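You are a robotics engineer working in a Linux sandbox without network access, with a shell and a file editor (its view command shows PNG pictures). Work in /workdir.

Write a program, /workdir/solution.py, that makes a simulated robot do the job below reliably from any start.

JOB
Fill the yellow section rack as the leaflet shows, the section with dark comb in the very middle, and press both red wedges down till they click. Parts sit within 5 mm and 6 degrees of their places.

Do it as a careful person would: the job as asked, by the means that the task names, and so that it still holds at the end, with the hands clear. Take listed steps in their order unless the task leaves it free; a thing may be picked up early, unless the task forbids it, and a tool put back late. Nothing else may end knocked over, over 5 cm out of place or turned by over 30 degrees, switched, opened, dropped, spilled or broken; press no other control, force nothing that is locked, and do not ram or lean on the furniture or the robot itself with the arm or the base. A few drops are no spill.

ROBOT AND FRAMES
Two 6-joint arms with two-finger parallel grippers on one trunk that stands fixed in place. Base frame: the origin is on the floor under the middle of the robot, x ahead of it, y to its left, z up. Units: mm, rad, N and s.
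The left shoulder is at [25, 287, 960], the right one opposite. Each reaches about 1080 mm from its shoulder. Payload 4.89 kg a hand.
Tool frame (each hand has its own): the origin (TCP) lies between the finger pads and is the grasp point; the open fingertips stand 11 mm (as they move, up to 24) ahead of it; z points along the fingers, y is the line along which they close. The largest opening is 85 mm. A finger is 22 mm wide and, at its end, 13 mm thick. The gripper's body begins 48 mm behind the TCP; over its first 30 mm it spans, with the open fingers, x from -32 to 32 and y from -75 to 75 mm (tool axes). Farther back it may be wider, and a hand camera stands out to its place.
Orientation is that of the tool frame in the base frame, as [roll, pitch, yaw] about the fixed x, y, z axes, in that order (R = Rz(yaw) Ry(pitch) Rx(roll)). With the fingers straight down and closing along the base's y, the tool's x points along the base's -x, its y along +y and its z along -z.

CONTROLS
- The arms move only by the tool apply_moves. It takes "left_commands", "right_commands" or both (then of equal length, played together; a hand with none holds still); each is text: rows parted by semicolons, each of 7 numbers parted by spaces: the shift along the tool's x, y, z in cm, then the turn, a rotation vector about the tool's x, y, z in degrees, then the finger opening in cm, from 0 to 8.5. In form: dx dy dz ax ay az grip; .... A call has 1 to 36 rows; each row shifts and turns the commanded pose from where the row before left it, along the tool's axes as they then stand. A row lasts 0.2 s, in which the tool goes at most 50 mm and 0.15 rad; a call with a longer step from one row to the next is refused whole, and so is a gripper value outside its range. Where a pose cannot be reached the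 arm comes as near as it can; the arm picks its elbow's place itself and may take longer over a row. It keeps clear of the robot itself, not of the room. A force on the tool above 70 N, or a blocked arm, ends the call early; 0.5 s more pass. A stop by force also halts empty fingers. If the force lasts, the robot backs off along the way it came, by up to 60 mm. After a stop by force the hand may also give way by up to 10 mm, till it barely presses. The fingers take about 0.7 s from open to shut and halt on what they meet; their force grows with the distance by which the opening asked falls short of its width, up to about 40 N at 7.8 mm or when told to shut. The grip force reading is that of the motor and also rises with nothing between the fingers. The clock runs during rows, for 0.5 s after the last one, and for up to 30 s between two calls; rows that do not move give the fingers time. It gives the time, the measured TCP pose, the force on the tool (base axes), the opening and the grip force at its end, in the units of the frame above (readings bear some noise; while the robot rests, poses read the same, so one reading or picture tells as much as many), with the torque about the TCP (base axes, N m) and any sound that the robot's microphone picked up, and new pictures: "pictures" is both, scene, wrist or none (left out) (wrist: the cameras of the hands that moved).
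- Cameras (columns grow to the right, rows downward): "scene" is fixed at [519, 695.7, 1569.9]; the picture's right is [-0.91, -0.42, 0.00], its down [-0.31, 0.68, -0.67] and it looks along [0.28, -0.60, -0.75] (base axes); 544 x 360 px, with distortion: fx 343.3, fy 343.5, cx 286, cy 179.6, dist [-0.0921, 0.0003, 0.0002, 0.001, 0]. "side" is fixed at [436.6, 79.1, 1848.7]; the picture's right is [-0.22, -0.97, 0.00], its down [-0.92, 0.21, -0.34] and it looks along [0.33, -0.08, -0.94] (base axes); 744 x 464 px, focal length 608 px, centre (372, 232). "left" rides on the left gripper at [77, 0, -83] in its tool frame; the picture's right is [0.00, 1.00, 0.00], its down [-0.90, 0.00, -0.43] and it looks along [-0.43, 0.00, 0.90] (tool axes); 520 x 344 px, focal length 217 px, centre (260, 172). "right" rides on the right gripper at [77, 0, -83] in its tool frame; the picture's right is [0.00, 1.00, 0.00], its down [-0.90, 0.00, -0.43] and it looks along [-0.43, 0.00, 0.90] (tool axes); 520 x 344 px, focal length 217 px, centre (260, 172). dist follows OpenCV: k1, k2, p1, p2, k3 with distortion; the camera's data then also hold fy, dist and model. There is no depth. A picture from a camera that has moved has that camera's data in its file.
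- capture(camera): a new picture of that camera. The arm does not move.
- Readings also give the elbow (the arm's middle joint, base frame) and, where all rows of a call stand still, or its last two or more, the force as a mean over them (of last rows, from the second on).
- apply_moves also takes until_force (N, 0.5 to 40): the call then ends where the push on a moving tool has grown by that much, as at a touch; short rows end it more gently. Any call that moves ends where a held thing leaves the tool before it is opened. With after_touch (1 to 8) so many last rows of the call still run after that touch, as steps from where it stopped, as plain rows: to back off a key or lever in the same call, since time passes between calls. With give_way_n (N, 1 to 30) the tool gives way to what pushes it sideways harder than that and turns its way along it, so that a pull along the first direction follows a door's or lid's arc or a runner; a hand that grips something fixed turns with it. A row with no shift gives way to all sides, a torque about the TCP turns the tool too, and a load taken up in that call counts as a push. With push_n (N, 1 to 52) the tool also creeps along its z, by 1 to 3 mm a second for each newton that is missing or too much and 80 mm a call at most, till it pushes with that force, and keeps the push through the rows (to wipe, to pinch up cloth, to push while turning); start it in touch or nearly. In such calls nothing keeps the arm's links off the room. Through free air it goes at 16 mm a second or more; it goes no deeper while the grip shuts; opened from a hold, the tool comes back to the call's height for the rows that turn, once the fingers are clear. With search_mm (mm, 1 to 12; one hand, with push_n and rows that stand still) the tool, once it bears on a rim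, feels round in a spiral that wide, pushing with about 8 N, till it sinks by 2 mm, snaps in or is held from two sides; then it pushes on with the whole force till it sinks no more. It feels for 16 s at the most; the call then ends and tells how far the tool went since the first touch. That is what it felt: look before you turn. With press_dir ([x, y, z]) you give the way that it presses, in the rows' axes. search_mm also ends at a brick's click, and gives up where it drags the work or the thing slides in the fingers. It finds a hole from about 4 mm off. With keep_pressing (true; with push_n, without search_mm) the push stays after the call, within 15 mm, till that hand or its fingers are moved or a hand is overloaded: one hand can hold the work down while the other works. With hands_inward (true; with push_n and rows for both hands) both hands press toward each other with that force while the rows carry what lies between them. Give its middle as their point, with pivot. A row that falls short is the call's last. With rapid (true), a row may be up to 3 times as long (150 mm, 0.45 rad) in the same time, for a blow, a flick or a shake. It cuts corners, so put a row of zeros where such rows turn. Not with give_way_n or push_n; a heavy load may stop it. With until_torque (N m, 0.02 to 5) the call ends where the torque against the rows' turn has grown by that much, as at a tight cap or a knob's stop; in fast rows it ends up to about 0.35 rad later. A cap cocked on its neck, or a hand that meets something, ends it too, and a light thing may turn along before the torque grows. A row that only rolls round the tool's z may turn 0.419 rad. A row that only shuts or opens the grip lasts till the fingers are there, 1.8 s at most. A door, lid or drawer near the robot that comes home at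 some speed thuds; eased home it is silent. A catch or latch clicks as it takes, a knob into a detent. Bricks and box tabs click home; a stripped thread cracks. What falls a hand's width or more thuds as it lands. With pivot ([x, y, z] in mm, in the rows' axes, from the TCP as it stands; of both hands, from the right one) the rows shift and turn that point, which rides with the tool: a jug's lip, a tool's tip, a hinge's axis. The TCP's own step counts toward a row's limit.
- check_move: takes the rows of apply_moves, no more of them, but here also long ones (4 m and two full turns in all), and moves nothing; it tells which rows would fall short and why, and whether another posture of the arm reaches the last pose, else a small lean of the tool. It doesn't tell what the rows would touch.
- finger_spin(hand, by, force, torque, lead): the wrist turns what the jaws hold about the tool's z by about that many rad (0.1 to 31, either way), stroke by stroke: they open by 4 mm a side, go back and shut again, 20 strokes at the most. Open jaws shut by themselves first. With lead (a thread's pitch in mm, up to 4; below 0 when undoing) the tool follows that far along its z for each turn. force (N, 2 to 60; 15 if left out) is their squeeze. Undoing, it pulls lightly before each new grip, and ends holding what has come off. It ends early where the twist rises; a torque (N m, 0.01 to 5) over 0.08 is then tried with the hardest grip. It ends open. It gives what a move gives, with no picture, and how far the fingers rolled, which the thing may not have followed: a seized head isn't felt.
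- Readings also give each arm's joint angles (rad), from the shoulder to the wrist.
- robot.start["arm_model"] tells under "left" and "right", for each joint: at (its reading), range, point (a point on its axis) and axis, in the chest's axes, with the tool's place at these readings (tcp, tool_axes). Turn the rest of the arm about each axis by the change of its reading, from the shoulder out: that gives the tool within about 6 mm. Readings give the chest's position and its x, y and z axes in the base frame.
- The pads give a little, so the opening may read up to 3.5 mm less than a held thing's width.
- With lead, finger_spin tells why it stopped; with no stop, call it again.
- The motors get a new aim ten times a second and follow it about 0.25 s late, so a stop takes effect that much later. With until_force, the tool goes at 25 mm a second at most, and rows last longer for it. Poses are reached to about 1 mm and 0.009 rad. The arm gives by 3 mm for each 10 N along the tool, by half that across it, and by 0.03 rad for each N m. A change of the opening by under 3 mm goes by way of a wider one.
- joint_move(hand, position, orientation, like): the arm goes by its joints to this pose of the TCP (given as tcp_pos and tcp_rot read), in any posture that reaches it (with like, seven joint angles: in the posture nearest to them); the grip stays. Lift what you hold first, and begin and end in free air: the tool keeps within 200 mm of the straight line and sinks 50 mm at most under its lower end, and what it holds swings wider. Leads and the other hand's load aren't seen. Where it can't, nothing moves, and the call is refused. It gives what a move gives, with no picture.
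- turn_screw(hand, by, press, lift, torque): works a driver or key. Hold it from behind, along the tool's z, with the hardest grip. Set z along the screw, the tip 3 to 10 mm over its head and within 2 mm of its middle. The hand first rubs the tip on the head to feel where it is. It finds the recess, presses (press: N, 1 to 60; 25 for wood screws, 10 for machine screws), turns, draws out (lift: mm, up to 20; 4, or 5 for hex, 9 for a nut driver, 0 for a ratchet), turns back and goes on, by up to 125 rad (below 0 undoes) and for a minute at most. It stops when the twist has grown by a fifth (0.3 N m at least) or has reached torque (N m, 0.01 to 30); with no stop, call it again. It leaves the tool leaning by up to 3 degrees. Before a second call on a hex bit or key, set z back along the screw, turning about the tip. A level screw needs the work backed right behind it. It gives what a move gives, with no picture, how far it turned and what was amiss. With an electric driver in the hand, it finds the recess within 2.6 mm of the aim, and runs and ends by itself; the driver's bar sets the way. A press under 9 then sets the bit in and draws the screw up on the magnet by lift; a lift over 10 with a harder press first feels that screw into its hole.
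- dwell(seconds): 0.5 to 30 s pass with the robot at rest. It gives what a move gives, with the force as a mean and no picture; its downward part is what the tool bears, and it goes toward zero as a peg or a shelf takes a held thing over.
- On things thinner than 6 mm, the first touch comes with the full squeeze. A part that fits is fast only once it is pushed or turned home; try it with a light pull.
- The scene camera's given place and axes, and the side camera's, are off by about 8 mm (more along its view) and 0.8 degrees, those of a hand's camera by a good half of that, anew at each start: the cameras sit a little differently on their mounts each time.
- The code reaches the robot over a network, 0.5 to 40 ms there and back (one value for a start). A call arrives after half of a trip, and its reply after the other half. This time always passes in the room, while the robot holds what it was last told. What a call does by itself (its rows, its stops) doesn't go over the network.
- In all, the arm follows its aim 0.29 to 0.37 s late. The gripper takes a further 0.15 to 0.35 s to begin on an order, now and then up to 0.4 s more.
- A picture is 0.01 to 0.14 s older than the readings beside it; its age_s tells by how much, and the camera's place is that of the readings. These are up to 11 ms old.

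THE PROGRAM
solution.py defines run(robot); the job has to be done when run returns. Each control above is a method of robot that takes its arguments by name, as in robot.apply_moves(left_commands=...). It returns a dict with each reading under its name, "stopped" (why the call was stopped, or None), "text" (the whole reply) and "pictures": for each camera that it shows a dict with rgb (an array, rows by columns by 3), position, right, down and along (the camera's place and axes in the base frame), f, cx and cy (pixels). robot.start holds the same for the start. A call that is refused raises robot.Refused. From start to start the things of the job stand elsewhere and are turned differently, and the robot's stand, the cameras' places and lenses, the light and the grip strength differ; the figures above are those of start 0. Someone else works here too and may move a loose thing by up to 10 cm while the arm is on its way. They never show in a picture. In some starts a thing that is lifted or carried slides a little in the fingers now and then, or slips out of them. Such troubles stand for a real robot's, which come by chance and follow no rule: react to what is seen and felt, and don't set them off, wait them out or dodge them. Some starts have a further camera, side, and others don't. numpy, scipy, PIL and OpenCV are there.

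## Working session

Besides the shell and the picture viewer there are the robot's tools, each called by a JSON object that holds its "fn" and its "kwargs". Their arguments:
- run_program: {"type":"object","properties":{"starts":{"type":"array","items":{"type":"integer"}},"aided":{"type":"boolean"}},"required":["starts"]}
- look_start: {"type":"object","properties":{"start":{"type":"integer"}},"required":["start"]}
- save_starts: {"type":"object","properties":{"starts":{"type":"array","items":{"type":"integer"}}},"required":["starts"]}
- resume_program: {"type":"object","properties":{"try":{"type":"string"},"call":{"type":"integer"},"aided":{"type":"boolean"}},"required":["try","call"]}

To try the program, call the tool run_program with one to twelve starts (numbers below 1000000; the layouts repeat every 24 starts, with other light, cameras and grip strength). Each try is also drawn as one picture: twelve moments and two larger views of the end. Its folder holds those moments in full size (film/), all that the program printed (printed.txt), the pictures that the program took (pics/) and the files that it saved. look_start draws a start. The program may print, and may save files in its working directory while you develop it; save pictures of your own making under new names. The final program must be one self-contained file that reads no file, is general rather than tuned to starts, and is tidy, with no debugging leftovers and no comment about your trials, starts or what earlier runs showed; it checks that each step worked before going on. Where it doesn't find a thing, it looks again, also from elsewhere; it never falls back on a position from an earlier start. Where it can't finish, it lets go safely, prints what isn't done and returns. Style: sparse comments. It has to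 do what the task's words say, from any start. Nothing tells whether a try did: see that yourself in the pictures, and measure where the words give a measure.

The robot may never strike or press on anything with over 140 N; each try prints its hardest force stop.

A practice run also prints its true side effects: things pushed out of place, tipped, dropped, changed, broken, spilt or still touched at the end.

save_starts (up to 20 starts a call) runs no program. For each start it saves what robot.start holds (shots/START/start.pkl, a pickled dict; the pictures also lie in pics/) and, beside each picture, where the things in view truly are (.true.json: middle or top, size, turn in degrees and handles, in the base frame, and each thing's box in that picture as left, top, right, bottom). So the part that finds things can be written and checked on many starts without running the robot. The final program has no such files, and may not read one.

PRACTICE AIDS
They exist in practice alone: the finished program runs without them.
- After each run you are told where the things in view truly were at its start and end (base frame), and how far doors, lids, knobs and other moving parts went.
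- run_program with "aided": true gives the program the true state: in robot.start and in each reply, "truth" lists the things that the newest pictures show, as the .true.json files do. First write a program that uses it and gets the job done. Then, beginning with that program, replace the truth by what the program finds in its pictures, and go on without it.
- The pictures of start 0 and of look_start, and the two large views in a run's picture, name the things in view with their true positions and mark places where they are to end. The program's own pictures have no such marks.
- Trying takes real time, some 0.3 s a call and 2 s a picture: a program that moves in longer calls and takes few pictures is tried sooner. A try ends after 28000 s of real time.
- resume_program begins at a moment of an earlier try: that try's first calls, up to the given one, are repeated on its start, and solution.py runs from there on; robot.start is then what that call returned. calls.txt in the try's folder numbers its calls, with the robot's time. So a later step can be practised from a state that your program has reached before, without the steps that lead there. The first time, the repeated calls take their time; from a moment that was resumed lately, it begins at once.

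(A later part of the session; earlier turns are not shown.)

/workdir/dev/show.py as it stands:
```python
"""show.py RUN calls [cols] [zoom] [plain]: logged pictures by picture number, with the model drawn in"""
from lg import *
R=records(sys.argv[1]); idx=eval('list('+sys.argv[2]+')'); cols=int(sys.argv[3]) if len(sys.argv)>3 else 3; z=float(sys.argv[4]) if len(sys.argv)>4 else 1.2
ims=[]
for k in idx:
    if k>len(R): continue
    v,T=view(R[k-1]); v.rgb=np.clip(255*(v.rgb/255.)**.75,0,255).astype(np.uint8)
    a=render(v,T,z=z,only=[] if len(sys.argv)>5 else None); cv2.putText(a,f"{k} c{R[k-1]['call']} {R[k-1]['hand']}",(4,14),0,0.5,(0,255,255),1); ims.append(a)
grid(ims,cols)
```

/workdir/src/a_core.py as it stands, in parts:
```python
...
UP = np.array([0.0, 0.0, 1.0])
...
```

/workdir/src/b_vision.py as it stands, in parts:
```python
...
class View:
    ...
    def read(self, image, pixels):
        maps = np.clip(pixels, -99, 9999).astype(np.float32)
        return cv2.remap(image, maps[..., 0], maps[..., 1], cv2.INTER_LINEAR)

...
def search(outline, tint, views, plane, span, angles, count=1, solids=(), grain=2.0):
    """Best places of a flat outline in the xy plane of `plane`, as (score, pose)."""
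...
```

```bash
cd /workdir; for s in 3 6 8 9 10 11 13 14; do echo == $s; grep -n 'TROUBLE\|RETRY\|UNSEEN\|Stopped\|Not done\|The rack is\|STEP.*\(press\|shove\|take_out\|None\|insert\)' runs/017_start$s/printed.txt | cut -c1-150 | head -14; done; echo; awk '/STEP section 2 of row 2/{f=1} f{print} /TROUBLE/{if(f)exit}' runs/017_start3/printed.txt | cut -c1-250; n=$(grep -n TROUBLE runs/017_start8/printed.txt | grep section | head -1 | cut -d: -f1); sed -n "$((n-16)),$((n+3))p" runs/017_start8/printed.txt | cut -c1-250
```

```text
== 3
224:RETRY separator after row 1
310:RETRY separator after row 1
401:RETRY separator after row 1
496:TROUBLE the section left the fingers
578:TROUBLE the section with dark comb was not found
653:TROUBLE the section with dark comb was not found
734:TROUBLE the section with dark comb was not found
815:TROUBLE the section with dark comb was not found
890:TROUBLE the section with dark comb was not found
970:Stopped: the section 2 of row 2 could not be put in.
972:Not done: section 2 of row 2 missing; section 3 of row 2 missing; separator after row 2 missing; section 1 of row 3 missing; section 2 of row 3 mi
== 6
605:The rack is filled and both wedges have clicked.
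== 8
307:TROUBLE the separator left the fingers
445:TROUBLE the section left the fingers
556:TROUBLE no section was found
613:TROUBLE no section was found
670:TROUBLE no section was found
727:TROUBLE no section was found
785:TROUBLE no section was found
842:TROUBLE no section was found
898:Stopped: the section 3 of row 3 could not be put in.
900:Not done: section 3 of row 3 missing; follower board after row 3 missing; left wedge missing; right wedge missing.
== 9
597:The rack is filled and both wedges have clicked.
== 10
367:RETRY separator after row 2
669:The rack is filled and both wedges have clicked.
== 11
216:RETRY separator after row 1
269:RETRY separator after row 1
336:RETRY separator after row 1
404:RETRY separator after row 1
459:RETRY separator after row 1
461:TROUBLE the separator after row 1 does not go into its place
480:STEP separator after row 1 missing insert 2
539:RETRY separator after row 1
595:RETRY separator after row 1
1083:The rack is filled and both wedges have clicked.
== 13
614:The rack is filled and both wedges have clicked.
== 14
116:TROUBLE the section left the fingers
265:RETRY separator after row 1
524:TROUBLE the section left the fingers
552:UNSEEN section 0.35 341 [-39.4, 0.7, 18.0][0.0, 0.0, 0.0]
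795:The rack is filled and both wedges have clicked.

STEP section 2 of row 2 missing fetch 1
grasp right <section* [666.7, -387.8, 848.0][0.0, 0.0, 19.7] sup=0.94/367> 77.2 [ 0.  0. 10.] 0.0
   [320 r t=488.9 n=10  p=[665.9, -386.9, 915.9] r=[0.03, 0.27, 109.47] F=[-0.4, -0.1, -0.1] M=[-0.02, 0.03, 0.0] w=53.6  ]
   [321 picture 48 right]
confirm 1 <section* [665.1, -387.2, 848.0][0.0, 0.0, 19.69] sup=0.99/125>
   [322 r t=490.8 n=5  p=[665.2, -387.3, 877.6] r=[0.02, 0.02, 109.93] F=[-0.1, 0.1, 0.1] M=[-0.03, 0.01, -0.01] w=53.6  ]
   [323 r t=492.9 n=7 5 p=[665.1, -387.2, 856.6] r=[-0.06, -0.09, 109.93] F=[0.5, 0.7, -0.1] M=[0.02, -0.03, -0.04] w=53.6  ]
   [324 r t=493.8 n=1  p=[665.9, -387.8, 858.2] r=[0.02, 0.02, 109.93] F=[-0.1, -0.7, -0.4] M=[0.0, -0.01, 0.01] w=53.6  ]
   [325 r t=495.9 n=2  p=[665.6, -387.8, 858.3] r=[0.02, 0.02, 109.93] F=[-0.7, 0.9, 0.2] M=[-0.03, -0.02, 0.01] w=43.0  ]
   [326 r t=498.5 n=6  p=[665.6, -386.9, 882.1] r=[0.02, 0.02, 109.93] F=[0.8, 0.0, 0.0] M=[0.01, 0.0, 0.01] w=0.0 stopped in row 6 (right hand): the held thing left the tool; the commanded pose is now the measured  ]
TROUBLE the section left the fingers
  fits [(0.77)] 402 [-0.0, -0.0, -0.6][-0.06, 0.31, -0.05]
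  fits [(0.77), (0.56), (0.5), (0.54), (0.47), (0.5), (0.47), (0.59), (0.56)] 402 [-0.0, -0.0, -0.6][-0.06, 0.31, -0.05]
seated separator 0.77 402 [-13.6, -0.0, -1.6][-0.06, 0.31, -0.05]
STEP section 1 of row 3 missing fetch 1
grasp left <section [921.7, 338.1, 848.0][0.0, 0.0, 4.23] sup=0.94/525> 46.2 [-0.  0. 10.] 0.0
   [276 r t=528.0 n=10  p=[563.4, -380.0, 1049.5] r=[0.09, 0.0, 0.38] F=[-0.4, -0.2, 0.2] M=[-0.01, 0.03, 0.01] w=85.3  ]
   [277 l t=534.4 n=28  p=[921.4, 337.6, 912.1] r=[-0.13, 0.38, -85.69] F=[0.4, -1.1, -0.5] M=[0.0, -0.01, 0.03] w=53.4  ]
   [278 picture 64 left]
confirm 1 <section [921.6, 338.1, 848.0][0.0, 0.0, 4.14] sup=0.99/135>
   [279 l t=536.1 n=4  p=[922.2, 340.1, 877.7] r=[0.08, -0.34, -86.21] F=[-0.5, 0.0, 0.4] M=[-0.01, 0.02, 0.02] w=53.4  ]
   [280 l t=537.3 n=2  p=[921.8, 337.8, 877.9] r=[0.08, -0.34, -86.21] F=[-0.3, -0.8, -0.5] M=[-0.03, -0.02, -0.02] w=53.4  ]
   [281 l t=539.4 n=7 5 p=[922.1, 337.7, 859.0] r=[0.08, -0.34, -86.21] F=[-0.1, -0.6, -0.5] M=[0.01, -0.02, 0.02] w=53.4  ]
   [282 l t=540.3 n=1  p=[921.9, 337.6, 857.3] r=[0.08, -0.34, -86.21] F=[-0.3, 0.3, 0.4] M=[-0.01, 0.02, 0.0] w=53.4  ]
   [283 l t=542.8 n=2  p=[922.0, 337.6, 857.4] r=[0.08, -0.34, -86.21] F=[0.4, 0.0, 0.3] M=[-0.01, 0.03, 0.0] w=43.0  ]
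   [284 l t=544.7 n=6  p=[922.0, 338.6, 882.1] r=[0.08, -0.34, -86.21] F=[-0.1, 0.7, 0.0] M=[0.01, 0.01, -0.02] w=43.0  ]
   [285 l t=547.1 n=7  p=[921.9, 335.8, 984.8] r=[-0.23, -0.21, -86.21] F=[-0.4, -0.3, -0.7] M=[0.01, -0.01, 0.02] w=0.0 stopped in row 7 (left hand): the held thing left the tool; the commanded pose is now the measured o ]
TROUBLE the section left the fingers
   [286 l t=548.4 n=3  p=[921.9, 335.8, 984.8] r=[-0.23, -0.21, -86.21] F=[-0.4, 0.2, 0.2] M=[0.05, 0.01, -0.01] w=0.0  ]
   [287 l t=549.6 n=2  p=[921.9, 335.8, 984.8] r=[-0.23, -0.21, -86.21] F=[-0.1, 0.7, -0.7] M=[0.02, -0.03, 0.03] w=0.0  ]
   [288 r t=550.7 n=2  p=[563.4, -380.0, 1049.4] r=[0.09, 0.0, 0.26] F=[0.4, -0.1, 0.8] M=[-0.03, -0.02, -0.01] w=85.3  ]
```

```bash
cd /workdir; for n in 116 524; do sed -n "$((n-7)),$((n))p" runs/017_start14/printed.txt | cut -c1-230; echo; done; sed -n 300,307p runs/017_start8/printed.txt | cut -c1-230; grep -n "^grasp" runs/017_start14/printed.txt | cut -c1-120; grep -ho "{'heard.*}" runs/017_start*/printed.txt | sort | uniq -c;  sed -n 497,530p runs/017_start3/printed.txt | grep picture; sed -n 445,500p runs/017_start8/printed.txt | grep picture
```

```text
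confirm 1 <section [651.4, -264.3, 848.0][0.0, 0.0, 5.63] sup=0.95/133>
   [67 r t=141.9 n=4  p=[651.7, -264.5, 877.7] r=[-0.05, -0.53, 95.72] F=[-0.5, -0.2, -0.8] M=[-0.01, -0.01, 0.0] w=53.1  ]
   [68 r t=143.9 n=7 5 p=[651.6, -264.3, 859.2] r=[-0.05, -0.53, 95.72] F=[0.7, 0.0, 0.0] M=[-0.03, 0.03, 0.01] w=53.1  ]
   [69 r t=144.8 n=1  p=[651.6, -264.3, 857.7] r=[-0.05, -0.53, 95.72] F=[0.8, 0.0, 0.5] M=[0.0, 0.0, 0.0] w=53.1  ]
   [70 r t=146.8 n=2  p=[651.5, -264.3, 857.8] r=[-0.05, -0.53, 95.72] F=[-0.7, 0.8, 2.2] M=[0.01, -0.05, 0.02] w=42.7  ]
   [71 r t=148.7 n=6  p=[651.7, -264.3, 880.8] r=[-0.05, -0.53, 95.72] F=[0.4, 0.6, -0.7] M=[0.01, 0.0, 0.03] w=42.7  ]
   [72 r t=151.2 n=7  p=[652.7, -264.0, 989.1] r=[0.17, -0.29, 95.72] F=[-0.3, -0.6, -0.5] M=[0.01, 0.0, 0.0] w=0.0 stopped in row 7 (right hand): the held thing left the tool; the commanded pose is now the measured  ]
TROUBLE the section left the fingers

confirm 1 <section [838.9, -298.7, 848.0][0.0, 0.0, 11.82] sup=0.95/133>
   [339 r t=576.5 n=4  p=[839.3, -299.0, 878.2] r=[-0.06, -0.17, 102.02] F=[-0.7, -0.9, 0.5] M=[0.01, 0.01, -0.01] w=53.2  ]
   [340 r t=578.5 n=7 5 p=[838.9, -299.0, 857.8] r=[-0.06, -0.17, 102.02] F=[-0.6, 0.0, 0.3] M=[0.0, 0.02, -0.05] w=53.2  ]
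   [341 r t=580.6 n=2  p=[838.9, -299.0, 857.9] r=[-0.05, -0.27, 101.68] F=[0.3, 0.1, -1.0] M=[-0.04, 0.0, -0.01] w=42.7  ]
   [342 r t=582.5 n=6  p=[838.9, -298.9, 881.9] r=[-0.05, -0.27, 101.68] F=[0.3, -1.0, -0.5] M=[0.03, -0.03, 0.0] w=42.7  ]
   [343 r t=584.5 n=7  p=[838.6, -298.9, 987.4] r=[0.38, 0.16, 101.68] F=[0.2, 0.1, -0.1] M=[0.02, 0.04, 0.01] w=42.7  ]
   [344 r t=586.7 n=12  p=[740.8, -160.6, 995.7] r=[-0.3, -0.05, 96.92] F=[1.3, -0.5, 0.6] M=[0.01, -0.02, -0.04] w=0.0 stopped in row 9 (right hand): the held thing left the tool; the commanded pose is now the measured  {'heard':
TROUBLE the section left the fingers

   [197 l t=376.4 n=4  p=[959.2, 98.3, 866.0] r=[-22.58, 17.85, 101.37] F=[-0.3, -0.3, -0.5] M=[0.0, 0.01, 0.02] w=18.5  ]
   [198 l t=377.4 n=1  p=[960.8, 96.4, 864.7] r=[-22.58, 17.85, 101.37] F=[0.1, -0.4, -0.1] M=[0.03, -0.02, -0.01] w=18.5  ]
   [199 l t=378.3 n=1  p=[960.4, 97.6, 865.5] r=[-22.58, 17.85, 101.37] F=[-0.1, 0.0, -0.7] M=[0.02, 0.01, -0.01] w=18.5  ]
   [200 l t=380.7 n=8 5 p=[959.3, 97.1, 841.7] r=[-22.58, 17.85, 101.37] F=[0.0, 0.0, 0.1] M=[0.0, 0.0, 0.01] w=18.5  ]
   [201 l t=382.4 n=2  p=[960.1, 97.0, 841.7] r=[-22.77, 17.61, 101.33] F=[0.7, 1.1, -0.5] M=[0.04, -0.13, 0.08] w=2.7  ]
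   [202 l t=384.4 n=6  p=[959.8, 95.5, 865.5] r=[-22.43, 17.82, 101.38] F=[0.8, 0.4, -0.5] M=[0.01, 0.02, 0.02] w=2.7  ]
   [203 l t=386.4 n=8  p=[957.5, 96.7, 942.2] r=[-23.79, 16.09, 101.04] F=[0.3, -1.2, -1.4] M=[-0.09, 0.0, -0.05] w=0.4 stopped in row 8 (left hand): the held thing left the tool; the commanded pose is now the measured o ]
TROUBLE the separator left the fingers
54:grasp left <section [665.8, 281.9, 848.0][0.0, 0.0, 7.14] sup=0.96/578> 99.6 [-0.  0. 10.] 0.0
79:grasp left <section [737.4, 297.5, 848.0][0.0, 0.0, 2.65] sup=0.97/439> 48.8 [-0.  0. 10.] 0.0
105:grasp right <section [651.9, -264.9, 848.0][0.0, 0.0, 5.56] sup=0.91/620> 74.1 [ 0.  0. 10.] 0.0
172:grasp right <section [652.5, -264.3, 848.0][0.0, 0.0, 5.45] sup=0.96/529> 73.8 [ 0.  0. 10.] 0.0
203:grasp left <separator [907.2, 9.2, 835.0][0.0, 0.0, -2.7] sup=0.81/1306> 12.2 [ 0. 46.  8.] 15.0
333:grasp right <section [742.8, -243.2, 848.0][0.0, 0.0, -6.06] sup=0.92/539> 120.2 [ 0.  0. 10.] 0.0
360:grasp right <section* [735.1, -387.7, 848.0][0.0, 0.0, -17.07] sup=0.88/432> 76.8 [ 0.  0. 10.] 0.0
386:grasp left <section [824.1, 294.6, 848.0][0.0, 0.0, -1.24] sup=0.93/408> 136.4 [-0.  0. 10.] 0.0
417:grasp right <separator [942.2, 7.4, 835.0][0.0, 0.0, -2.7] sup=0.80/1120> 14.8 [  0. -44.   5.] 35.0
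485:grasp left <section [943.7, 315.4, 848.0][0.0, 0.0, -8.76] sup=0.88/636> 21.9 [-0.  0. 10.] 0.0
513:grasp right <section [839.0, -298.8, 848.0][0.0, 0.0, 11.98] sup=0.91/419> 119.2 [ 0.  0. 10.] 0.0
584:grasp right <section [806.0, -255.0, 848.0][0.0, 0.0, 10.54] sup=0.99/503> 118.9 [ 0.  0. 10.] 0.0
614:grasp right <section [914.8, -255.3, 848.0][0.0, 0.0, -3.42] sup=0.85/702> 41.1 [ 0.  0. 10.] 0.0
642:grasp left <follower board [870.1, 10.9, 836.0][0.0, 0.0, -2.62] sup=0.88/1446> 44.3 [ 0. 36. 10.] 15.0
709:grasp left <wedge [699.4, 436.2, 842.0][0.0, 0.0, -27.4] sup=0.62/443> 208.0 [-0. -0.  3.] 0.0
736:grasp left <wedge [749.6, 411.3, 842.0][0.0, 0.0, -27.0] sup=0.67/556> 108.0 [-0. -0.  3.] 0.0
     12 {'heard': 'snap'}
      1 {'heard': 'thud'}
   [332 picture 49 left]
   [334 picture 50 left]
   [336 picture 51 left]
   [338 picture 52 left]
   [340 picture 53 left]
   [342 picture 54 left]
   [344 picture 55 left]
   [346 picture 56 left]
   [349 picture 57 right]
   [351 picture 58 right]
   [290 picture 65 left]
   [292 picture 66 left]
   [294 picture 67 left]
   [296 picture 68 left]
   [298 picture 69 left]
   [300 picture 70 left]
   [302 picture 71 left]
   [304 picture 72 left]
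   [307 picture 73 right]
   [309 picture 74 right]
   [311 picture 75 right]
   [313 picture 76 right]
   [315 picture 77 right]
```

```bash
cd /workdir/dev; python3 show.py 017_start3 "[48,57,58,59,60,61]" 2 1.6
```

```text
(no output)
```

View /workdir/v/a.png

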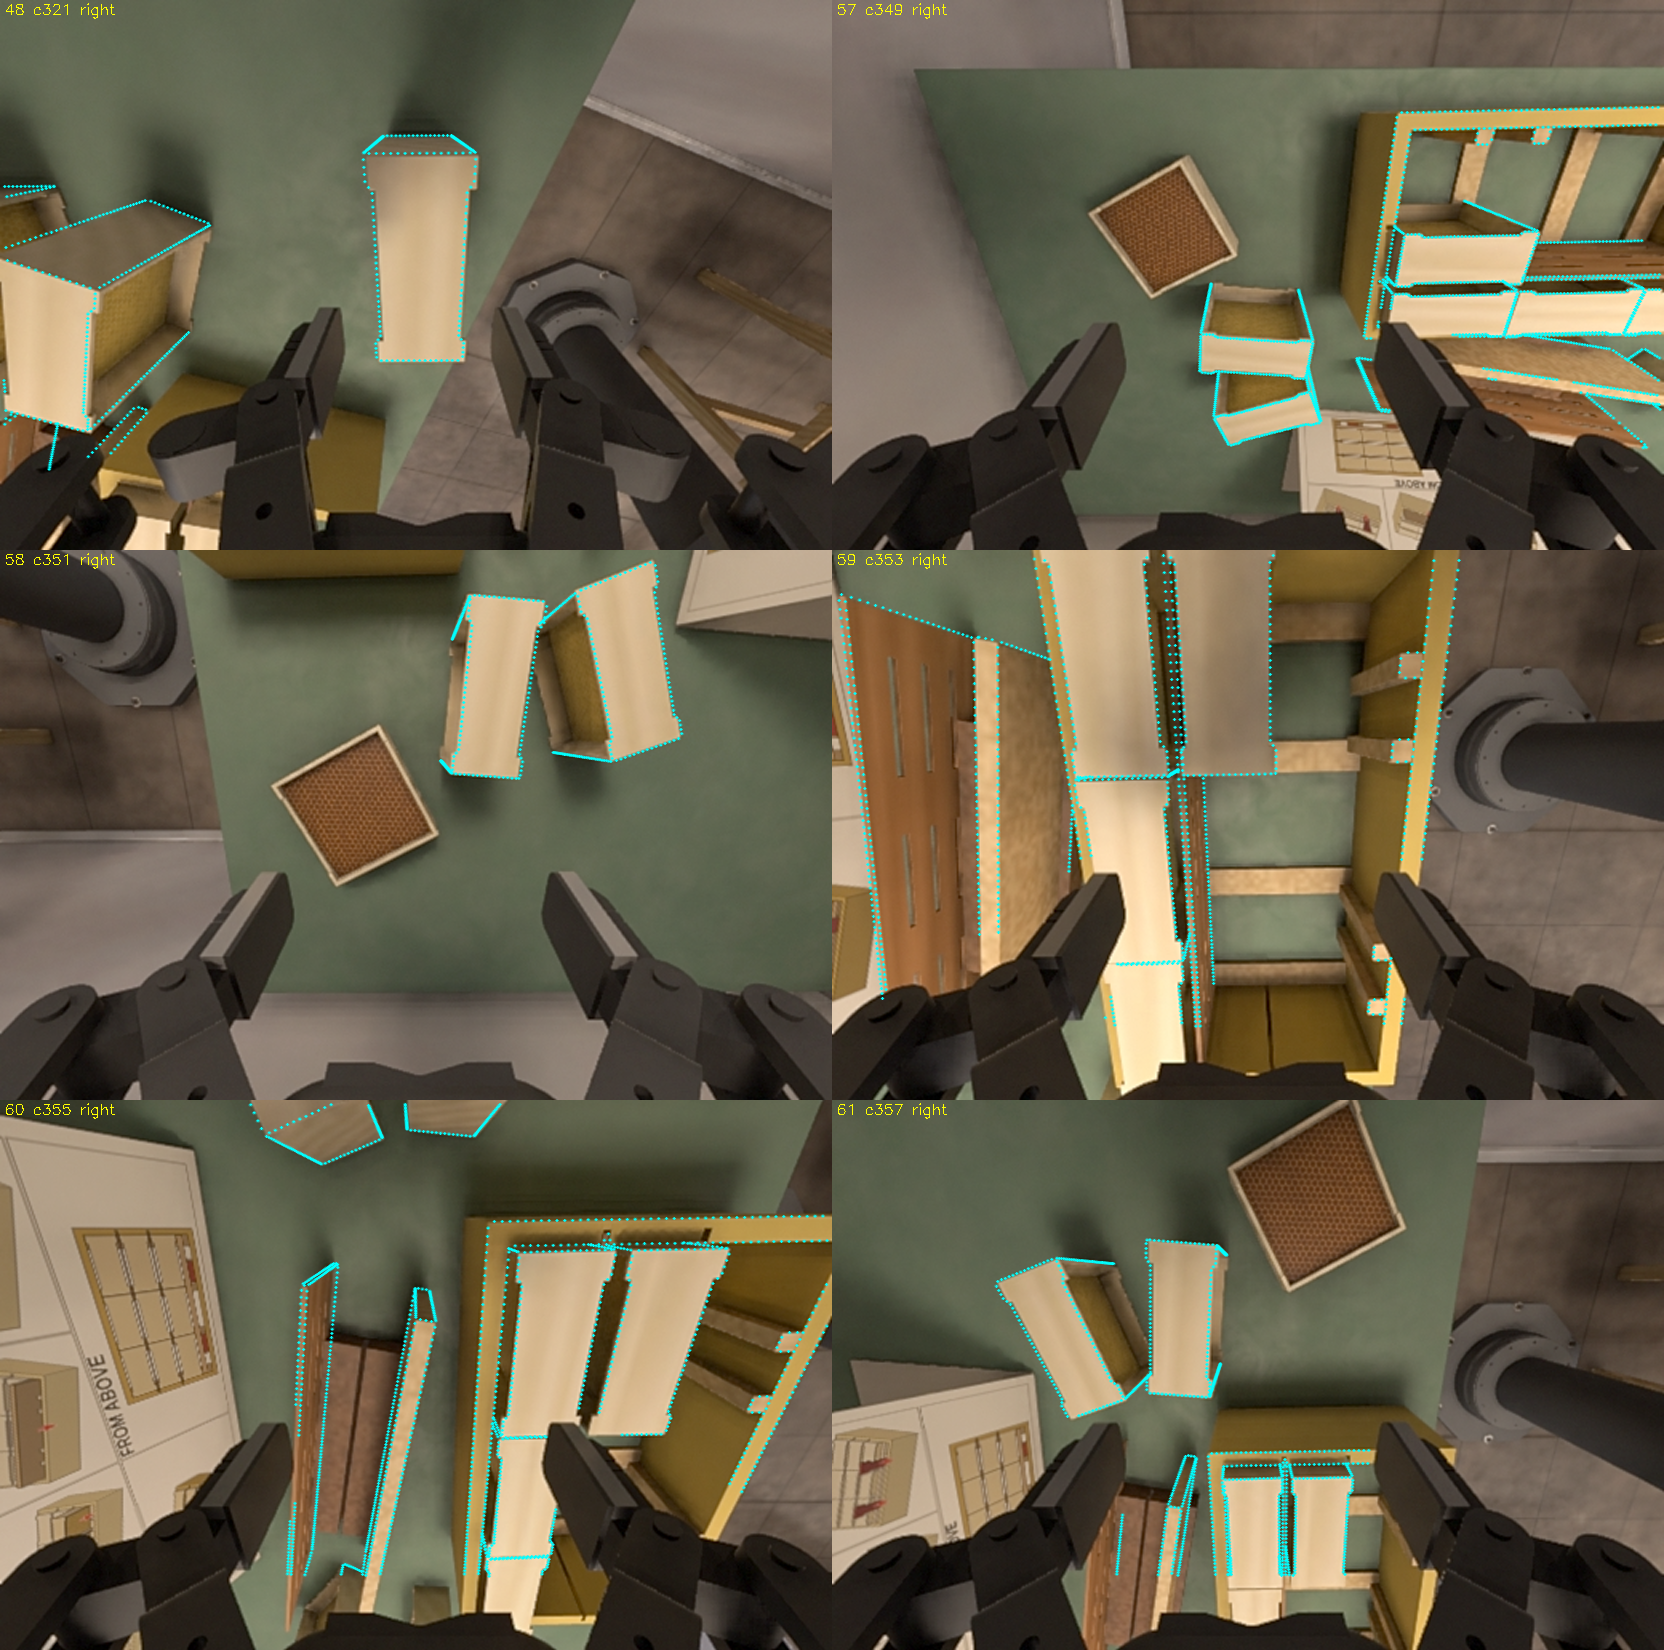

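```bash
cd /workdir; cat > dev/ev.py <<'E'
import re,glob,sys
for f in sorted(glob.glob(f'/workdir/runs/{sys.argv[1]}_*/printed.txt')):
    what=None;out=[];t=0;L=open(f).read().split('\n')
    for i,l in enumerate(L):
        m=re.search(r' t=([\d.]+)',l)
        if m: t=m.group(1)
        m=re.match(r'grasp (\w+) <(\w+)',l)
        if m: what=m.group(2)+'/'+m.group(1)[0]+' p'+l.split()[-1]
        if l.startswith('  fits') and not L[i+1].startswith(('seated','UNSEEN','  fits','slide')):
            v=re.findall(r'\[([-\d., ]+)\]\[([-\d., ]+)\]\s*$',l)
            a=[float(x) for x in v[0][0].split(',')]; r=[float(x) for x in v[0][1].split(',')]
            if abs(a[1])>3 or abs(a[2])>1.8 or abs(r[0])>1.0: out.append(f'   {i} t={t} HOLD {what} {a} {r}')
        if l.startswith('slide'):
            c=eval(l[6:])
            if max(abs(c[0][2]),abs(c[1][2]))>2.1: out.append(f'   {i} t={t} {l} {L[i-1][:60]}')
        if re.search('TROUBLE|UNSEEN|RETRY|Stopped|Not done|The rack is|Traceback|STEP.*(press|shove|take_out|None|insert)|^UP',l): out.append(f'   {i} t={t} '+l.strip()[:140])
    print(f.split('/')[-2]); print('\n'.join(out[:int(sys.argv[2]) if len(sys.argv)>2 else 30]))
E
python3 dev/ev.py 017 22 | grep -v "not found\|no section"; grep -h '^toe' runs/017_start*/printed.txt | python3 -c "
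import sys,numpy as np
a=np.array([[float(x) for x in l[5:].strip(' []\n').split()] for l in sys.stdin]); print(np.percentile(a[:,2],[0,10,50,90,100]))"; grep -h '^seated section' runs/017_start{6,9,10,13}/printed.txt | head -24 | cut -c1-90
```

```text
017_start10
   365 t=424.4 slide [[-0.0, -1.1, -2.8], [-0.0, -1.0, 1.2]]   fits [(0.83), (0.83), (0.83), (0.41), (0.83), (0.32), (0.2
   366 t=424.4 RETRY separator after row 2
   437 t=491.3 HOLD section/l p16.0 [-0.5, 0.0, -2.7] [0.51, 0.03, 0.01]
   668 t=735.7 The rack is filled and both wedges have clicked.
017_start11
   214 t=255.6 slide [[0.1, -2.3, -5.0], [-0.0, -1.9, 4.2]]   fits [(0.71), (0.66), (0.71), (0.33), (0.71), (0.3), (0.28
   215 t=255.6 RETRY separator after row 1
   267 t=295.9 slide [[0.0, -0.8, -3.0], [0.0, -0.7, 1.5]]   fits [(0.81), (0.7), (0.8), (0.43), (0.81), (0.31), (0.24)
   268 t=295.9 RETRY separator after row 1
   334 t=348.4 slide [[0.0, -2.1, -5.2], [0.0, -1.7, 3.7]]   fits [(0.76), (0.65), (0.77), (0.41), (0.77), (0.32), (0.2
   335 t=348.4 RETRY separator after row 1
   402 t=403.6 slide [[-0.0, 1.4, 2.9], [-0.0, 1.3, -2.3]]   fits [(0.83), (0.83), (0.83), (0.69), (0.26), (0.33), (0.2
   403 t=403.6 RETRY separator after row 1
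   457 t=447.1 slide [[-0.0, 1.5, 3.3], [-0.0, 1.5, -2.8]]   fits [(0.82), (0.82), (0.82), (0.82), (0.19), (0.3), (0.22
   458 t=447.1 RETRY separator after row 1
   460 t=449.8 TROUBLE the separator after row 1 does not go into its place
   479 t=462.3 STEP separator after row 1 missing insert 2
   486 t=478.0 HOLD separator/r p25.0 [-0.0, 0.2, -5.2] [-2.94, -0.02, -0.01]
   537 t=521.8 slide [[-0.0, 1.4, 3.2], [-0.0, 1.3, -3.0]]   fits [(0.82), (0.82), (0.82), (0.8), (0.18), (0.3), (0.26)
   538 t=521.8 RETRY separator after row 1
   593 t=567.7 slide [[-0.0, 1.7, 3.5], [-0.0, 1.5, -3.0]]   fits [(0.81), (0.81), (0.81), (0.79), (0.16), (0.35), (0.2
   594 t=567.7 RETRY separator after row 1
   731 t=712.6 HOLD section/l p0.0 [-0.2, -0.2, -2.4] [0.36, -0.27, 0.05]
   935 t=950.4 HOLD follower/r p15.0 [-0.0, -0.5, -4.6] [-2.25, -0.03, -0.02]
   1003 t=1013.8 HOLD wedge/l p0.0 [0.5, -0.0, -10.2] [-0.08, -0.59, -0.08]
   1036 t=1053.1 HOLD wedge/l p0.0 [1.3, -0.1, -4.2] [-0.3, 0.16, 0.23]
   1082 t=1082.9 The rack is filled and both wedges have clicked.
017_start13
   442 t=499.8 HOLD section/r p0.0 [-0.4, -0.0, 4.1] [0.07, -0.78, -0.03]
   613 t=656.7 The rack is filled and both wedges have clicked.
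017_start14
   115 t=151.2 TROUBLE the section left the fingers
   263 t=312.1 slide [[0.1, -1.7, 4.4], [0.1, -1.6, -3.1]]   fits [(0.84), (0.84), (0.84), (0.22), (0.47), (0.25), (0.3
   264 t=312.1 RETRY separator after row 1
   523 t=586.7 TROUBLE the section left the fingers
   551 t=601.3 UNSEEN section 0.35 341 [-39.4, 0.7, 18.0][0.0, 0.0, 0.0]
   794 t=867.5 The rack is filled and both wedges have clicked.
017_start3
   222 t=257.0 slide [[0.0, -1.2, -3.6], [0.0, -1.0, 1.9]]   fits [(0.74), (0.52), (0.75), (0.45), (0.29), (0.33), (0.2
   223 t=257.0 RETRY separator after row 1
   308 t=331.0 slide [[-0.0, 1.2, 2.9], [-0.0, 1.1, -2.3]]   fits [(0.75), (0.75), (0.75), (0.57), (0.2), (0.32), (0.17
   309 t=331.0 RETRY separator after row 1
   399 t=405.1 slide [[-0.0, 1.5, 3.5], [-0.0, 1.4, -2.2]]   fits [(0.82), (0.82), (0.82), (0.61), (0.23), (0.28), (0.1
   400 t=405.1 RETRY separator after row 1
   495 t=498.5 TROUBLE the section left the fingers
   969 t=1081.9 Stopped: the section 2 of row 2 could not be put in.
   971 t=1084.3 Not done: section 2 of row 2 missing; section 3 of row 2 missing; separator after row 2 missing; section 1 of row 3 missing; section 2 of ro
017_start6
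   414 t=469.0 HOLD section/r p0.0 [-1.4, -0.3, 1.9] [-0.03, -0.99, -0.05]
   441 t=501.4 HOLD section/r p0.0 [-1.3, -0.7, 2.5] [-0.01, -0.75, -0.14]
   604 t=657.0 The rack is filled and both wedges have clicked.
017_start8
   306 t=386.4 TROUBLE the separator left the fingers
   444 t=547.1 TROUBLE the section left the fingers
   540 t=663.2 HOLD section/r p0.0 [-1.6, 0.5, 2.0] [-0.03, -1.76, -0.21]
   897 t=1073.5 Stopped: the section 3 of row 3 could not be put in.
   899 t=1090.3 Not done: section 3 of row 3 missing; follower board after row 3 missing; left wedge missing; right wedge missing.
017_start9
   596 t=688.3 The rack is filled and both wedges have clicked.
[-92.5 -91.3 -90.3 -87.9 -85. ]
seated section 0.98 114 [65.9, 109.0, 16.3][-1.24, 0.44, 0.03]
seated section 0.99 105 [65.5, 0.3, 16.7][-0.54, -0.05, -0.13]
seated section 1.0 115 [64.7, -108.2, 16.9][0.39, 0.29, -0.2]
seated section 0.96 134 [13.3, -108.5, 16.6][1.0, -0.97, 0.08]
seated section 0.95 130 [14.0, 0.4, 16.6][0.8, -1.28, 0.2]
seated section 0.92 146 [13.3, 109.1, 16.9][-0.38, 0.22, -0.05]
seated section 0.91 140 [-40.0, 108.6, 16.4][-1.02, -2.09, -0.21]
seated section 0.92 133 [-39.6, 1.2, 16.2][0.02, -1.11, 0.52]
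seated section 0.95 129 [-39.2, -107.2, 16.4][0.24, -0.87, -0.06]
seated section 0.88 322 [65.6, 109.6, 18.3][-0.56, -0.26, -0.34]
seated section 0.88 303 [65.3, 1.0, 17.9][0.06, -0.34, -0.14]
seated section 0.93 313 [64.5, -108.7, 18.3][0.12, 0.12, -0.08]
seated section 0.92 318 [13.0, -109.5, 18.1][0.27, 0.42, -0.07]
seated section 0.93 348 [13.6, -0.4, 17.9][0.52, -0.3, 0.37]
seated section 0.94 325 [13.1, 109.4, 18.0][-0.07, 0.11, -0.01]
seated section 0.94 302 [-40.2, 109.4, 18.2][-0.23, -0.3, -0.2]
seated section 0.85 318 [-39.6, 0.9, 18.0][0.37, -0.35, 0.37]
seated section 0.94 294 [-39.3, -107.7, 18.1][0.33, -0.08, -0.07]
seated section 0.96 108 [65.7, 109.1, 17.0][-1.04, -0.26, -0.04]
seated section 0.98 112 [63.9, -1.6, 17.7][-0.46, 0.04, 0.94]
seated section 0.98 94 [65.2, -108.2, 17.1][0.52, 0.18, -0.2]
seated section 0.92 141 [13.2, -109.1, 17.2][1.0, -1.58, 0.03]
seated section 0.92 137 [14.0, -0.5, 16.9][0.27, -2.08, -0.05]
seated section 0.9 144 [14.0, 108.0, 18.0][0.14, -1.35, -0.05]
```

```bash
cd /workdir; sed -n 178,272p runs/017_start11/printed.txt | cut -c1-165; echo ...; sed -n 360,404p runs/017_start11/printed.txt | cut -c1-165
```

```text
feel 0.05 [40.41, 168.5, -1.53]
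   [118 r t=228.3 n=2  p=[750.2, -33.7, 935.5] r=[18.92, 18.43, -88.1] F=[-0.1, -0.1, 0.1] M=[-0.03, 0.02, -0.03] w=2.6  ]
   [119 r t=229.8 n=4  p=[750.2, -33.7, 935.5] r=[18.92, 18.43, -88.1] F=[-0.3, -0.2, -0.3] M=[0.0, 0.01, -0.01] w=2.6  ]
feel 0.1 [40.81, 168.4, -3.63]
   [120 picture 29 left]
  fits [(0.79), (0.79), (0.79), (0.68), (0.19), (0.31), (0.23), (0.79)] 278 [-0.0, 0.2, -0.3][0.39, 0.0, -0.0]
slide [[-0.0, 0.8, 0.8], [0.0, 0.7, -1.4]]
   [121 r t=231.7 n=2  p=[748.0, -34.6, 934.4] r=[18.92, 18.43, -88.1] F=[0.7, 0.0, -0.8] M=[0.0, -0.03, -0.08] w=2.6  ]
   [122 r t=232.6 n=1  p=[748.5, -33.1, 934.1] r=[18.92, 18.43, -88.1] F=[0.2, 0.2, -0.5] M=[-0.05, -0.03, -0.05] w=2.6  ]
   [123 r t=234.0 n=4  p=[748.5, -33.1, 934.1] r=[18.92, 18.43, -88.1] F=[0.0, -0.1, -1.0] M=[-0.01, -0.01, 0.01] w=2.6  ]
feel -0.12 [39.12, -167.91, 1.99]
   [124 r t=235.1 n=2  p=[748.4, -33.3, 932.6] r=[18.78, 18.39, -88.1] F=[-0.8, 0.5, 0.1] M=[-0.05, -0.02, -0.01] w=2.6  ]
   [125 r t=236.6 n=4  p=[748.4, -33.3, 932.6] r=[18.78, 18.39, -88.1] F=[0.0, -0.5, 0.0] M=[-0.04, 0.01, -0.03] w=2.6  ]
feel 0.15 [38.98, -168.3, 0.75]
   [126 r t=237.7 n=2  p=[748.2, -32.8, 930.5] r=[18.69, 18.3, -88.11] F=[-0.4, 1.0, 0.9] M=[-0.14, 0.01, -0.02] w=2.6  ]
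   [127 r t=239.2 n=4  p=[748.2, -32.9, 930.4] r=[18.69, 18.3, -88.11] F=[0.1, 0.7, 0.7] M=[-0.16, -0.03, -0.01] w=2.6  ]
feel 1.31 [38.78, -168.08, -1.19]
   [128 r t=240.5 n=3  p=[748.2, -33.0, 930.4] r=[18.69, 18.3, -88.11] F=[-0.2, 0.9, 0.9] M=[-0.14, -0.04, -0.02] w=2.6  ]
   [129 r t=241.9 n=4  p=[748.2, -33.0, 930.3] r=[18.69, 18.3, -88.11] F=[-0.3, 1.5, 0.1] M=[-0.15, 0.03, -0.01] w=2.6  ]
feel 1.04 [38.78, -168.18, -1.29]
   [130 r t=243.2 n=3  p=[748.2, -33.0, 930.3] r=[18.69, 18.3, -88.11] F=[0.0, 0.4, 0.7] M=[-0.14, -0.01, 0.0] w=2.6  ]
   [131 r t=244.7 n=4  p=[748.2, -33.0, 930.3] r=[18.69, 18.3, -88.11] F=[0.2, 0.5, 1.0] M=[-0.12, -0.02, -0.02] w=2.6  ]
feel 0.84 [38.78, -168.18, -1.29]
   [132 r t=246.0 n=3  p=[748.2, -33.0, 930.3] r=[18.69, 18.3, -88.11] F=[0.4, -0.3, 0.0] M=[-0.11, -0.01, -0.04] w=2.6  ]
   [133 r t=247.5 n=4  p=[748.2, -33.0, 930.3] r=[18.69, 18.3, -88.11] F=[1.1, 0.4, -0.1] M=[-0.1, 0.03, -0.03] w=2.6  ]
feel 0.8 [38.78, -168.18, -1.29]
   [134 r t=248.6 n=2  p=[748.7, -32.4, 928.1] r=[18.69, 18.3, -88.11] F=[-0.6, 0.9, 1.7] M=[-0.15, -0.02, -0.01] w=2.6  ]
   [135 r t=250.1 n=4  p=[748.7, -32.6, 928.0] r=[18.69, 18.3, -88.11] F=[0.1, 0.2, 0.0] M=[-0.13, 0.0, -0.02] w=2.6  ]
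feel 1.1 [39.29, -167.79, -3.59]
   [136 r t=251.3 n=3  p=[748.7, -32.6, 927.9] r=[18.69, 18.3, -88.11] F=[-0.4, -0.1, 0.5] M=[-0.16, -0.02, -0.03] w=2.6  ]
   [137 r t=252.8 n=4  p=[748.7, -32.6, 927.9] r=[18.69, 18.3, -88.11] F=[-0.5, -0.1, 1.0] M=[-0.15, -0.04, -0.01] w=2.6  ]
feel 1.03 [39.29, -167.79, -3.69]
   [138 r t=254.1 n=3  p=[747.6, -32.7, 927.5] r=[18.78, 18.21, -88.14] F=[0.4, 0.7, -0.8] M=[-0.1, -0.03, -0.01] w=2.6  ]
   [139 r t=255.6 n=4  p=[747.7, -32.6, 927.5] r=[18.78, 18.39, -88.1] F=[0.0, -0.2, -0.1] M=[-0.06, -0.01, -0.07] w=2.6  ]
feel 0.4 [38.29, -167.59, -4.35]
   [140 picture 30 left]
  fits [(0.71), (0.66), (0.71), (0.33), (0.71), (0.3), (0.28), (0.71)] 277 [-0.0, 0.4, -0.5][-1.57, -0.0, -0.0]
slide [[0.1, -2.3, -5.0], [-0.0, -1.9, 4.2]]
RETRY separator after row 1
   [141 r t=258.7 n=8  p=[746.6, -32.0, 975.6] r=[18.87, 18.39, -88.1] F=[0.3, 0.6, -0.4] M=[-0.02, 0.01, -0.01] w=2.6  ]
   [142 r t=259.8 n=2  p=[742.1, -36.5, 965.4] r=[20.59, 21.06, -87.78] F=[0.4, 0.2, 0.4] M=[0.04, 0.0, -0.01] w=2.6  ]
   [143 picture 31 right]
   [144 picture 32 left]
confirm 2 <rack [710.0, 3.7, 838.0][0.0, 0.0, 0.51] sup=0.96/710>
  fits [(0.93)] 274 [0.0, -0.2, -0.2][0.1, -0.04, -0.02]
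   [145 r t=261.3 n=2  p=[743.7, -34.1, 963.9] r=[19.08, 20.08, -88.13] F=[0.2, -0.1, -0.9] M=[0.04, -0.01, -0.05] w=2.6  ]
   [146 r t=262.2 n=1  p=[743.9, -34.1, 965.0] r=[19.41, 19.55, -87.95] F=[0.2, -0.7, -1.0] M=[0.01, 0.01, 0.01] w=2.6  ]
   [147 r t=263.7 n=4  p=[743.9, -34.1, 965.0] r=[19.41, 19.55, -87.95] F=[0.2, -0.6, 0.0] M=[0.01, -0.02, 0.01] w=2.6  ]
   [148 r t=265.8 n=7 3 p=[745.1, -34.2, 944.8] r=[19.41, 19.55, -87.95] F=[0.6, -0.3, 0.0] M=[-0.04, -0.01, -0.01] w=2.6  ]
   [149 picture 33 left]
  fits [(0.8), (0.8), (0.8), (0.43), (0.21), (0.25), (0.27), (0.8)] 278 [-0.0, 0.2, -0.2][0.06, -0.0, -0.0]
slide [[-0.0, 0.3, 0.0], [-0.0, 0.3, -0.3]]
   [150 r t=267.8 n=3  p=[748.3, -33.3, 942.2] r=[19.41, 19.55, -87.95] F=[1.2, 0.0, -0.6] M=[0.0, 0.0, -0.03] w=2.6  ]
   [151 r t=268.7 n=1  p=[749.3, -33.8, 941.8] r=[19.41, 19.55, -87.95] F=[0.2, 0.1, -0.3] M=[-0.04, 0.0, 0.0] w=2.6  ]
   [152 r t=270.2 n=4  p=[749.3, -33.8, 941.9] r=[19.41, 19.55, -87.95] F=[0.6, 0.5, -0.3] M=[-0.06, 0.0, 0.0] w=2.6  ]
feel -0.23 [38.81, 167.9, 1.54]
   [153 r t=271.3 n=2  p=[749.4, -32.7, 940.8] r=[19.41, 19.55, -87.95] F=[-0.5, -0.5, -1.2] M=[0.03, -0.01, -0.04] w=2.6  ]
   [154 r t=272.8 n=4  p=[749.4, -32.7, 940.9] r=[19.41, 19.55, -87.95] F=[-0.5, 0.3, -0.9] M=[-0.04, 0.01, 0.0] w=2.6  ]
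feel -0.18 [38.92, 169.0, 0.54]
   [155 r t=273.9 n=2  p=[749.8, -32.8, 938.6] r=[19.41, 19.55, -87.95] F=[0.4, 0.0, -1.3] M=[-0.03, 0.0, -0.02] w=2.6  ]
   [156 r t=275.3 n=4  p=[749.8, -32.7, 938.6] r=[19.41, 19.55, -87.95] F=[-1.4, -0.3, -0.4] M=[0.0, 0.03, 0.0] w=2.6  ]
feel -0.0 [39.32, 169.0, -1.76]
   [157 r t=276.4 n=2  p=[750.1, -32.6, 936.1] r=[19.41, 19.55, -87.95] F=[0.4, -0.1, 0.6] M=[0.0, -0.01, 0.02] w=2.6  ]
   [158 r t=277.9 n=4  p=[750.1, -32.6, 936.2] r=[19.41, 19.55, -87.95] F=[-0.7, -0.2, -0.4] M=[-0.04, 0.01, 0.0] w=2.6  ]
feel -0.19 [39.62, 169.1, -4.16]
   [159 picture 34 left]
  fits [(0.78), (0.78), (0.78), (0.65), (0.52), (0.3), (0.29), (0.79)] 274 [-0.0, 0.1, -0.3][0.04, 0.0, -0.0]
slide [[-0.0, 0.1, -0.1], [-0.0, 0.1, -0.4]]
   [160 r t=279.8 n=2  p=[748.0, -34.1, 932.4] r=[19.62, 19.62, -88.05] F=[0.9, -0.4, -0.7] M=[0.02, -0.05, -0.06] w=3.0  ]
   [161 r t=280.6 n=1  p=[749.6, -34.2, 933.4] r=[19.42, 19.63, -87.98] F=[0.0, 0.5, -0.4] M=[-0.03, 0.0, -0.01] w=2.9  ]
   [162 r t=281.5 n=1  p=[748.9, -33.3, 932.6] r=[19.43, 19.62, -88.04] F=[-0.2, 0.0, -1.1] M=[-0.03, -0.04, -0.07] w=2.9  ]
   [163 r t=283.0 n=4  p=[748.9, -33.3, 932.6] r=[19.43, 19.62, -88.04] F=[0.8, -0.5, -0.3] M=[-0.01, -0.02, -0.03] w=2.9  ]
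feel 0.14 [38.73, -168.36, 1.7]
   [164 r t=284.1 n=2  p=[748.7, -33.2, 931.1] r=[19.43, 19.62, -88.04] F=[-0.5, -0.7, 0.4] M=[0.02, 0.01, -0.03] w=2.9  ]
   [165 r t=285.6 n=4  p=[748.6, -33.1, 931.1] r=[19.43, 19.62, -88.04] F=[-0.2, -0.3, -0.9] M=[0.01, 0.01, -0.02] w=2.9  ]
feel 0.06 [38.43, -168.16, 0.2]
   [166 r t=286.7 n=2  p=[748.6, -33.2, 930.1] r=[19.34, 19.53, -88.05] F=[-0.2, -0.7, 1.0] M=[-0.14, -0.01, -0.04] w=3.2  ]
   [167 r t=288.1 n=4  p=[748.6, -33.3, 930.0] r=[19.34, 19.53, -88.05] F=[0.1, 0.3, 0.5] M=[-0.15, -0.01, -0.04] w=3.2  ]
feel 1.29 [38.43, -168.55, -0.63]
   [168 r t=289.2 n=2  p=[749.2, -33.2, 929.2] r=[19.21, 19.49, -88.05] F=[0.6, -0.6, 0.8] M=[-0.13, -0.02, -0.06] w=3.2  ]
   [169 r t=290.7 n=4  p=[749.1, -33.4, 929.4] r=[19.55, 19.69, -88.14] F=[-0.5, -0.5, 0.8] M=[-0.12, 0.01, -0.02] w=3.2  ]
feel 0.92 [38.67, -168.28, -1.76]
   [170 r t=291.8 n=2  p=[750.2, -33.6, 929.2] r=[19.75, 19.75, -88.03] F=[1.0, 0.1, 0.1] M=[0.0, 0.0, -0.05] w=2.7  ]
   [171 r t=293.3 n=4  p=[750.2, -33.4, 929.0] r=[19.75, 19.75, -88.03] F=[-0.3, 0.3, -1.1] M=[0.0, 0.01, 0.02] w=2.7  ]
feel 0.01 [40.09, -168.01, -2.55]
   [172 r t=294.4 n=2  p=[750.2, -33.3, 927.8] r=[19.75, 19.75, -88.03] F=[0.4, -0.1, -0.2] M=[-0.04, 0.0, -0.01] w=2.7  ]
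   [173 r t=295.9 n=4  p=[750.1, -33.3, 927.8] r=[19.75, 19.75, -88.03] F=[-0.5, 0.9, -0.2] M=[-0.01, -0.02, -0.02] w=2.7  ]
feel 0.07 [39.99, -167.91, -3.75]
   [174 picture 35 left]
  fits [(0.81), (0.7), (0.8), (0.43), (0.81), (0.31), (0.24), (0.8)] 277 [-0.0, 0.4, -0.8][-0.76, -0.0, -0.0]
slide [[0.0, -0.8, -3.0], [0.0, -0.7, 1.5]]
RETRY separator after row 1
   [175 r t=298.9 n=8  p=[749.9, -32.4, 971.0] r=[19.75, 19.75, -88.03] F=[-0.2, 0.3, -0.7] M=[-0.04, 0.02, -0.02] w=2.7  ]
   [176 r t=300.0 n=2  p=[742.3, -36.3, 967.1] r=[20.79, 21.22, -87.87] F=[-0.4, 0.0, -1.1] M=[-0.03, 0.0, 0.02] w=2.7  ]
   [177 picture 36 right]
...
   [237 r t=370.2 n=4  p=[748.7, -35.7, 937.2] r=[21.12, 21.51, -87.71] F=[-1.1, -0.7, 1.3] M=[0.15, -0.01, -0.02] w=2.7  ]
feel 1.07 [38.23, 167.15, -1.26]
   [238 r t=371.3 n=2  p=[748.7, -35.7, 937.2] r=[21.12, 21.51, -87.71] F=[-0.3, -1.3, 0.1] M=[0.17, 0.01, 0.03] w=2.7  ]
   [239 r t=372.8 n=4  p=[748.7, -35.7, 937.2] r=[21.12, 21.51, -87.71] F=[-0.5, 0.4, 0.2] M=[0.09, -0.01, 0.04] w=2.7  ]
feel 0.79 [38.23, 167.15, -1.26]
   [240 r t=373.8 n=2  p=[749.5, -35.7, 937.3] r=[21.1, 21.52, -87.6] F=[-0.4, 0.2, -0.2] M=[0.1, 0.02, 0.06] w=2.7  ]
   [241 r t=375.3 n=4  p=[749.5, -35.7, 937.3] r=[21.1, 21.52, -87.6] F=[0.3, 0.6, 0.5] M=[0.16, 0.03, 0.04] w=2.7  ]
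feel 1.06 [38.61, 167.14, -1.16]
   [242 r t=376.4 n=2  p=[749.5, -35.7, 937.4] r=[21.1, 21.52, -87.6] F=[0.1, 1.1, 1.0] M=[0.11, 0.04, 0.04] w=2.7  ]
   [243 r t=377.9 n=4  p=[749.5, -35.7, 937.3] r=[21.1, 21.52, -87.6] F=[-0.1, -0.6, 0.5] M=[0.08, 0.0, -0.01] w=2.7  ]
feel 0.72 [38.61, 167.14, -1.16]
   [244 r t=379.0 n=2  p=[748.6, -36.5, 937.4] r=[21.04, 21.42, -87.73] F=[0.1, 0.0, 0.6] M=[0.06, 0.03, -0.02] w=2.7  ]
   [245 r t=380.5 n=4  p=[748.6, -36.5, 937.4] r=[21.04, 21.42, -87.73] F=[-0.2, -0.1, -0.8] M=[0.11, -0.01, 0.01] w=2.7  ]
feel 0.84 [38.12, 166.15, -1.47]
   [246 r t=381.5 n=2  p=[747.6, -36.4, 937.2] r=[21.04, 21.42, -87.73] F=[0.5, 0.0, -0.2] M=[0.03, 0.01, -0.05] w=2.7  ]
   [247 r t=383.0 n=4  p=[747.6, -36.4, 937.1] r=[21.04, 21.42, -87.73] F=[0.1, -0.1, -0.3] M=[0.02, 0.0, -0.05] w=2.7  ]
feel 0.42 [37.12, 166.26, -1.77]
   [248 r t=384.1 n=2  p=[746.7, -36.1, 935.7] r=[21.26, 21.47, -87.73] F=[-0.1, -0.4, 0.7] M=[0.16, -0.01, -0.03] w=2.7  ]
   [249 r t=385.6 n=4  p=[746.6, -36.1, 935.5] r=[21.26, 21.47, -87.73] F=[-0.5, -1.1, -0.2] M=[0.17, -0.06, -0.02] w=2.7  ]
feel 1.13 [36.49, 166.87, -2.75]
   [250 r t=386.7 n=2  p=[746.6, -36.1, 935.5] r=[21.26, 21.47, -87.73] F=[-0.3, 0.4, 1.0] M=[0.13, -0.07, -0.02] w=2.7  ]
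   [251 r t=388.2 n=4  p=[746.6, -36.0, 935.5] r=[21.22, 21.41, -87.74] F=[1.2, -0.5, 0.4] M=[0.14, -0.01, -0.03] w=2.7  ]
feel 1.0 [36.53, 166.87, -2.96]
   [252 r t=389.3 n=2  p=[746.6, -36.0, 935.5] r=[21.22, 21.41, -87.74] F=[-0.1, 0.1, 0.2] M=[0.12, 0.0, 0.0] w=2.7  ]
   [253 r t=390.7 n=4  p=[746.6, -36.0, 935.5] r=[21.22, 21.41, -87.74] F=[0.3, -0.8, 0.7] M=[0.13, 0.01, -0.01] w=2.7  ]
feel 0.89 [36.53, 166.87, -2.96]
   [254 r t=391.8 n=2  p=[748.3, -36.3, 934.7] r=[21.21, 21.51, -87.72] F=[0.0, 0.9, -0.1] M=[0.17, 0.01, 0.02] w=2.7  ]
   [255 r t=393.3 n=4  p=[748.3, -36.2, 934.8] r=[21.17, 21.46, -87.73] F=[-0.8, 0.2, 1.0] M=[0.15, 0.01, -0.02] w=2.7  ]
feel 1.03 [38.01, 166.65, -3.66]
   [256 r t=394.4 n=2  p=[749.1, -36.4, 934.8] r=[21.16, 21.47, -87.67] F=[-0.4, -0.3, -0.2] M=[0.15, 0.02, 0.04] w=2.7  ]
   [257 r t=395.9 n=4  p=[749.1, -36.4, 934.9] r=[21.16, 21.47, -87.67] F=[-0.7, 0.2, 1.0] M=[0.1, 0.0, 0.04] w=2.7  ]
feel 0.82 [38.6, 166.45, -3.56]
   [258 r t=397.0 n=2  p=[750.1, -36.6, 935.0] r=[21.16, 21.47, -87.67] F=[0.1, -0.6, 0.7] M=[0.11, 0.03, 0.05] w=2.7  ]
   [259 r t=398.5 n=4  p=[750.1, -36.6, 935.1] r=[21.07, 21.38, -87.69] F=[0.6, 0.6, 0.0] M=[0.09, 0.01, 0.07] w=2.7  ]
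feel 0.76 [39.59, 166.04, -3.77]
   [260 r t=399.5 n=2  p=[750.1, -36.6, 935.1] r=[21.07, 21.38, -87.69] F=[-0.6, 0.1, 0.2] M=[0.11, 0.04, 0.05] w=2.7  ]
   [261 r t=401.0 n=4  p=[750.1, -36.6, 935.1] r=[21.07, 21.38, -87.69] F=[-1.0, -0.4, -0.5] M=[0.09, 0.03, 0.02] w=2.7  ]
feel 0.79 [39.59, 166.04, -3.77]
   [262 r t=402.1 n=2  p=[751.1, -36.7, 934.6] r=[20.99, 21.28, -87.76] F=[0.4, 0.2, 0.2] M=[-0.04, 0.01, -0.04] w=2.7  ]
   [263 r t=403.6 n=4  p=[751.1, -36.7, 934.7] r=[20.99, 21.28, -87.76] F=[-0.3, -0.3, 0.4] M=[-0.02, 0.0, -0.02] w=2.7  ]
feel 0.19 [40.8, 165.72, -4.59]
   [264 picture 44 left]
  fits [(0.83), (0.83), (0.83), (0.69), (0.26), (0.33), (0.26), (0.83)] 278 [-0.0, -0.0, 0.4][0.89, 0.0, -0.0]
slide [[-0.0, 1.4, 2.9], [-0.0, 1.3, -2.3]]
RETRY separator after row 1
```

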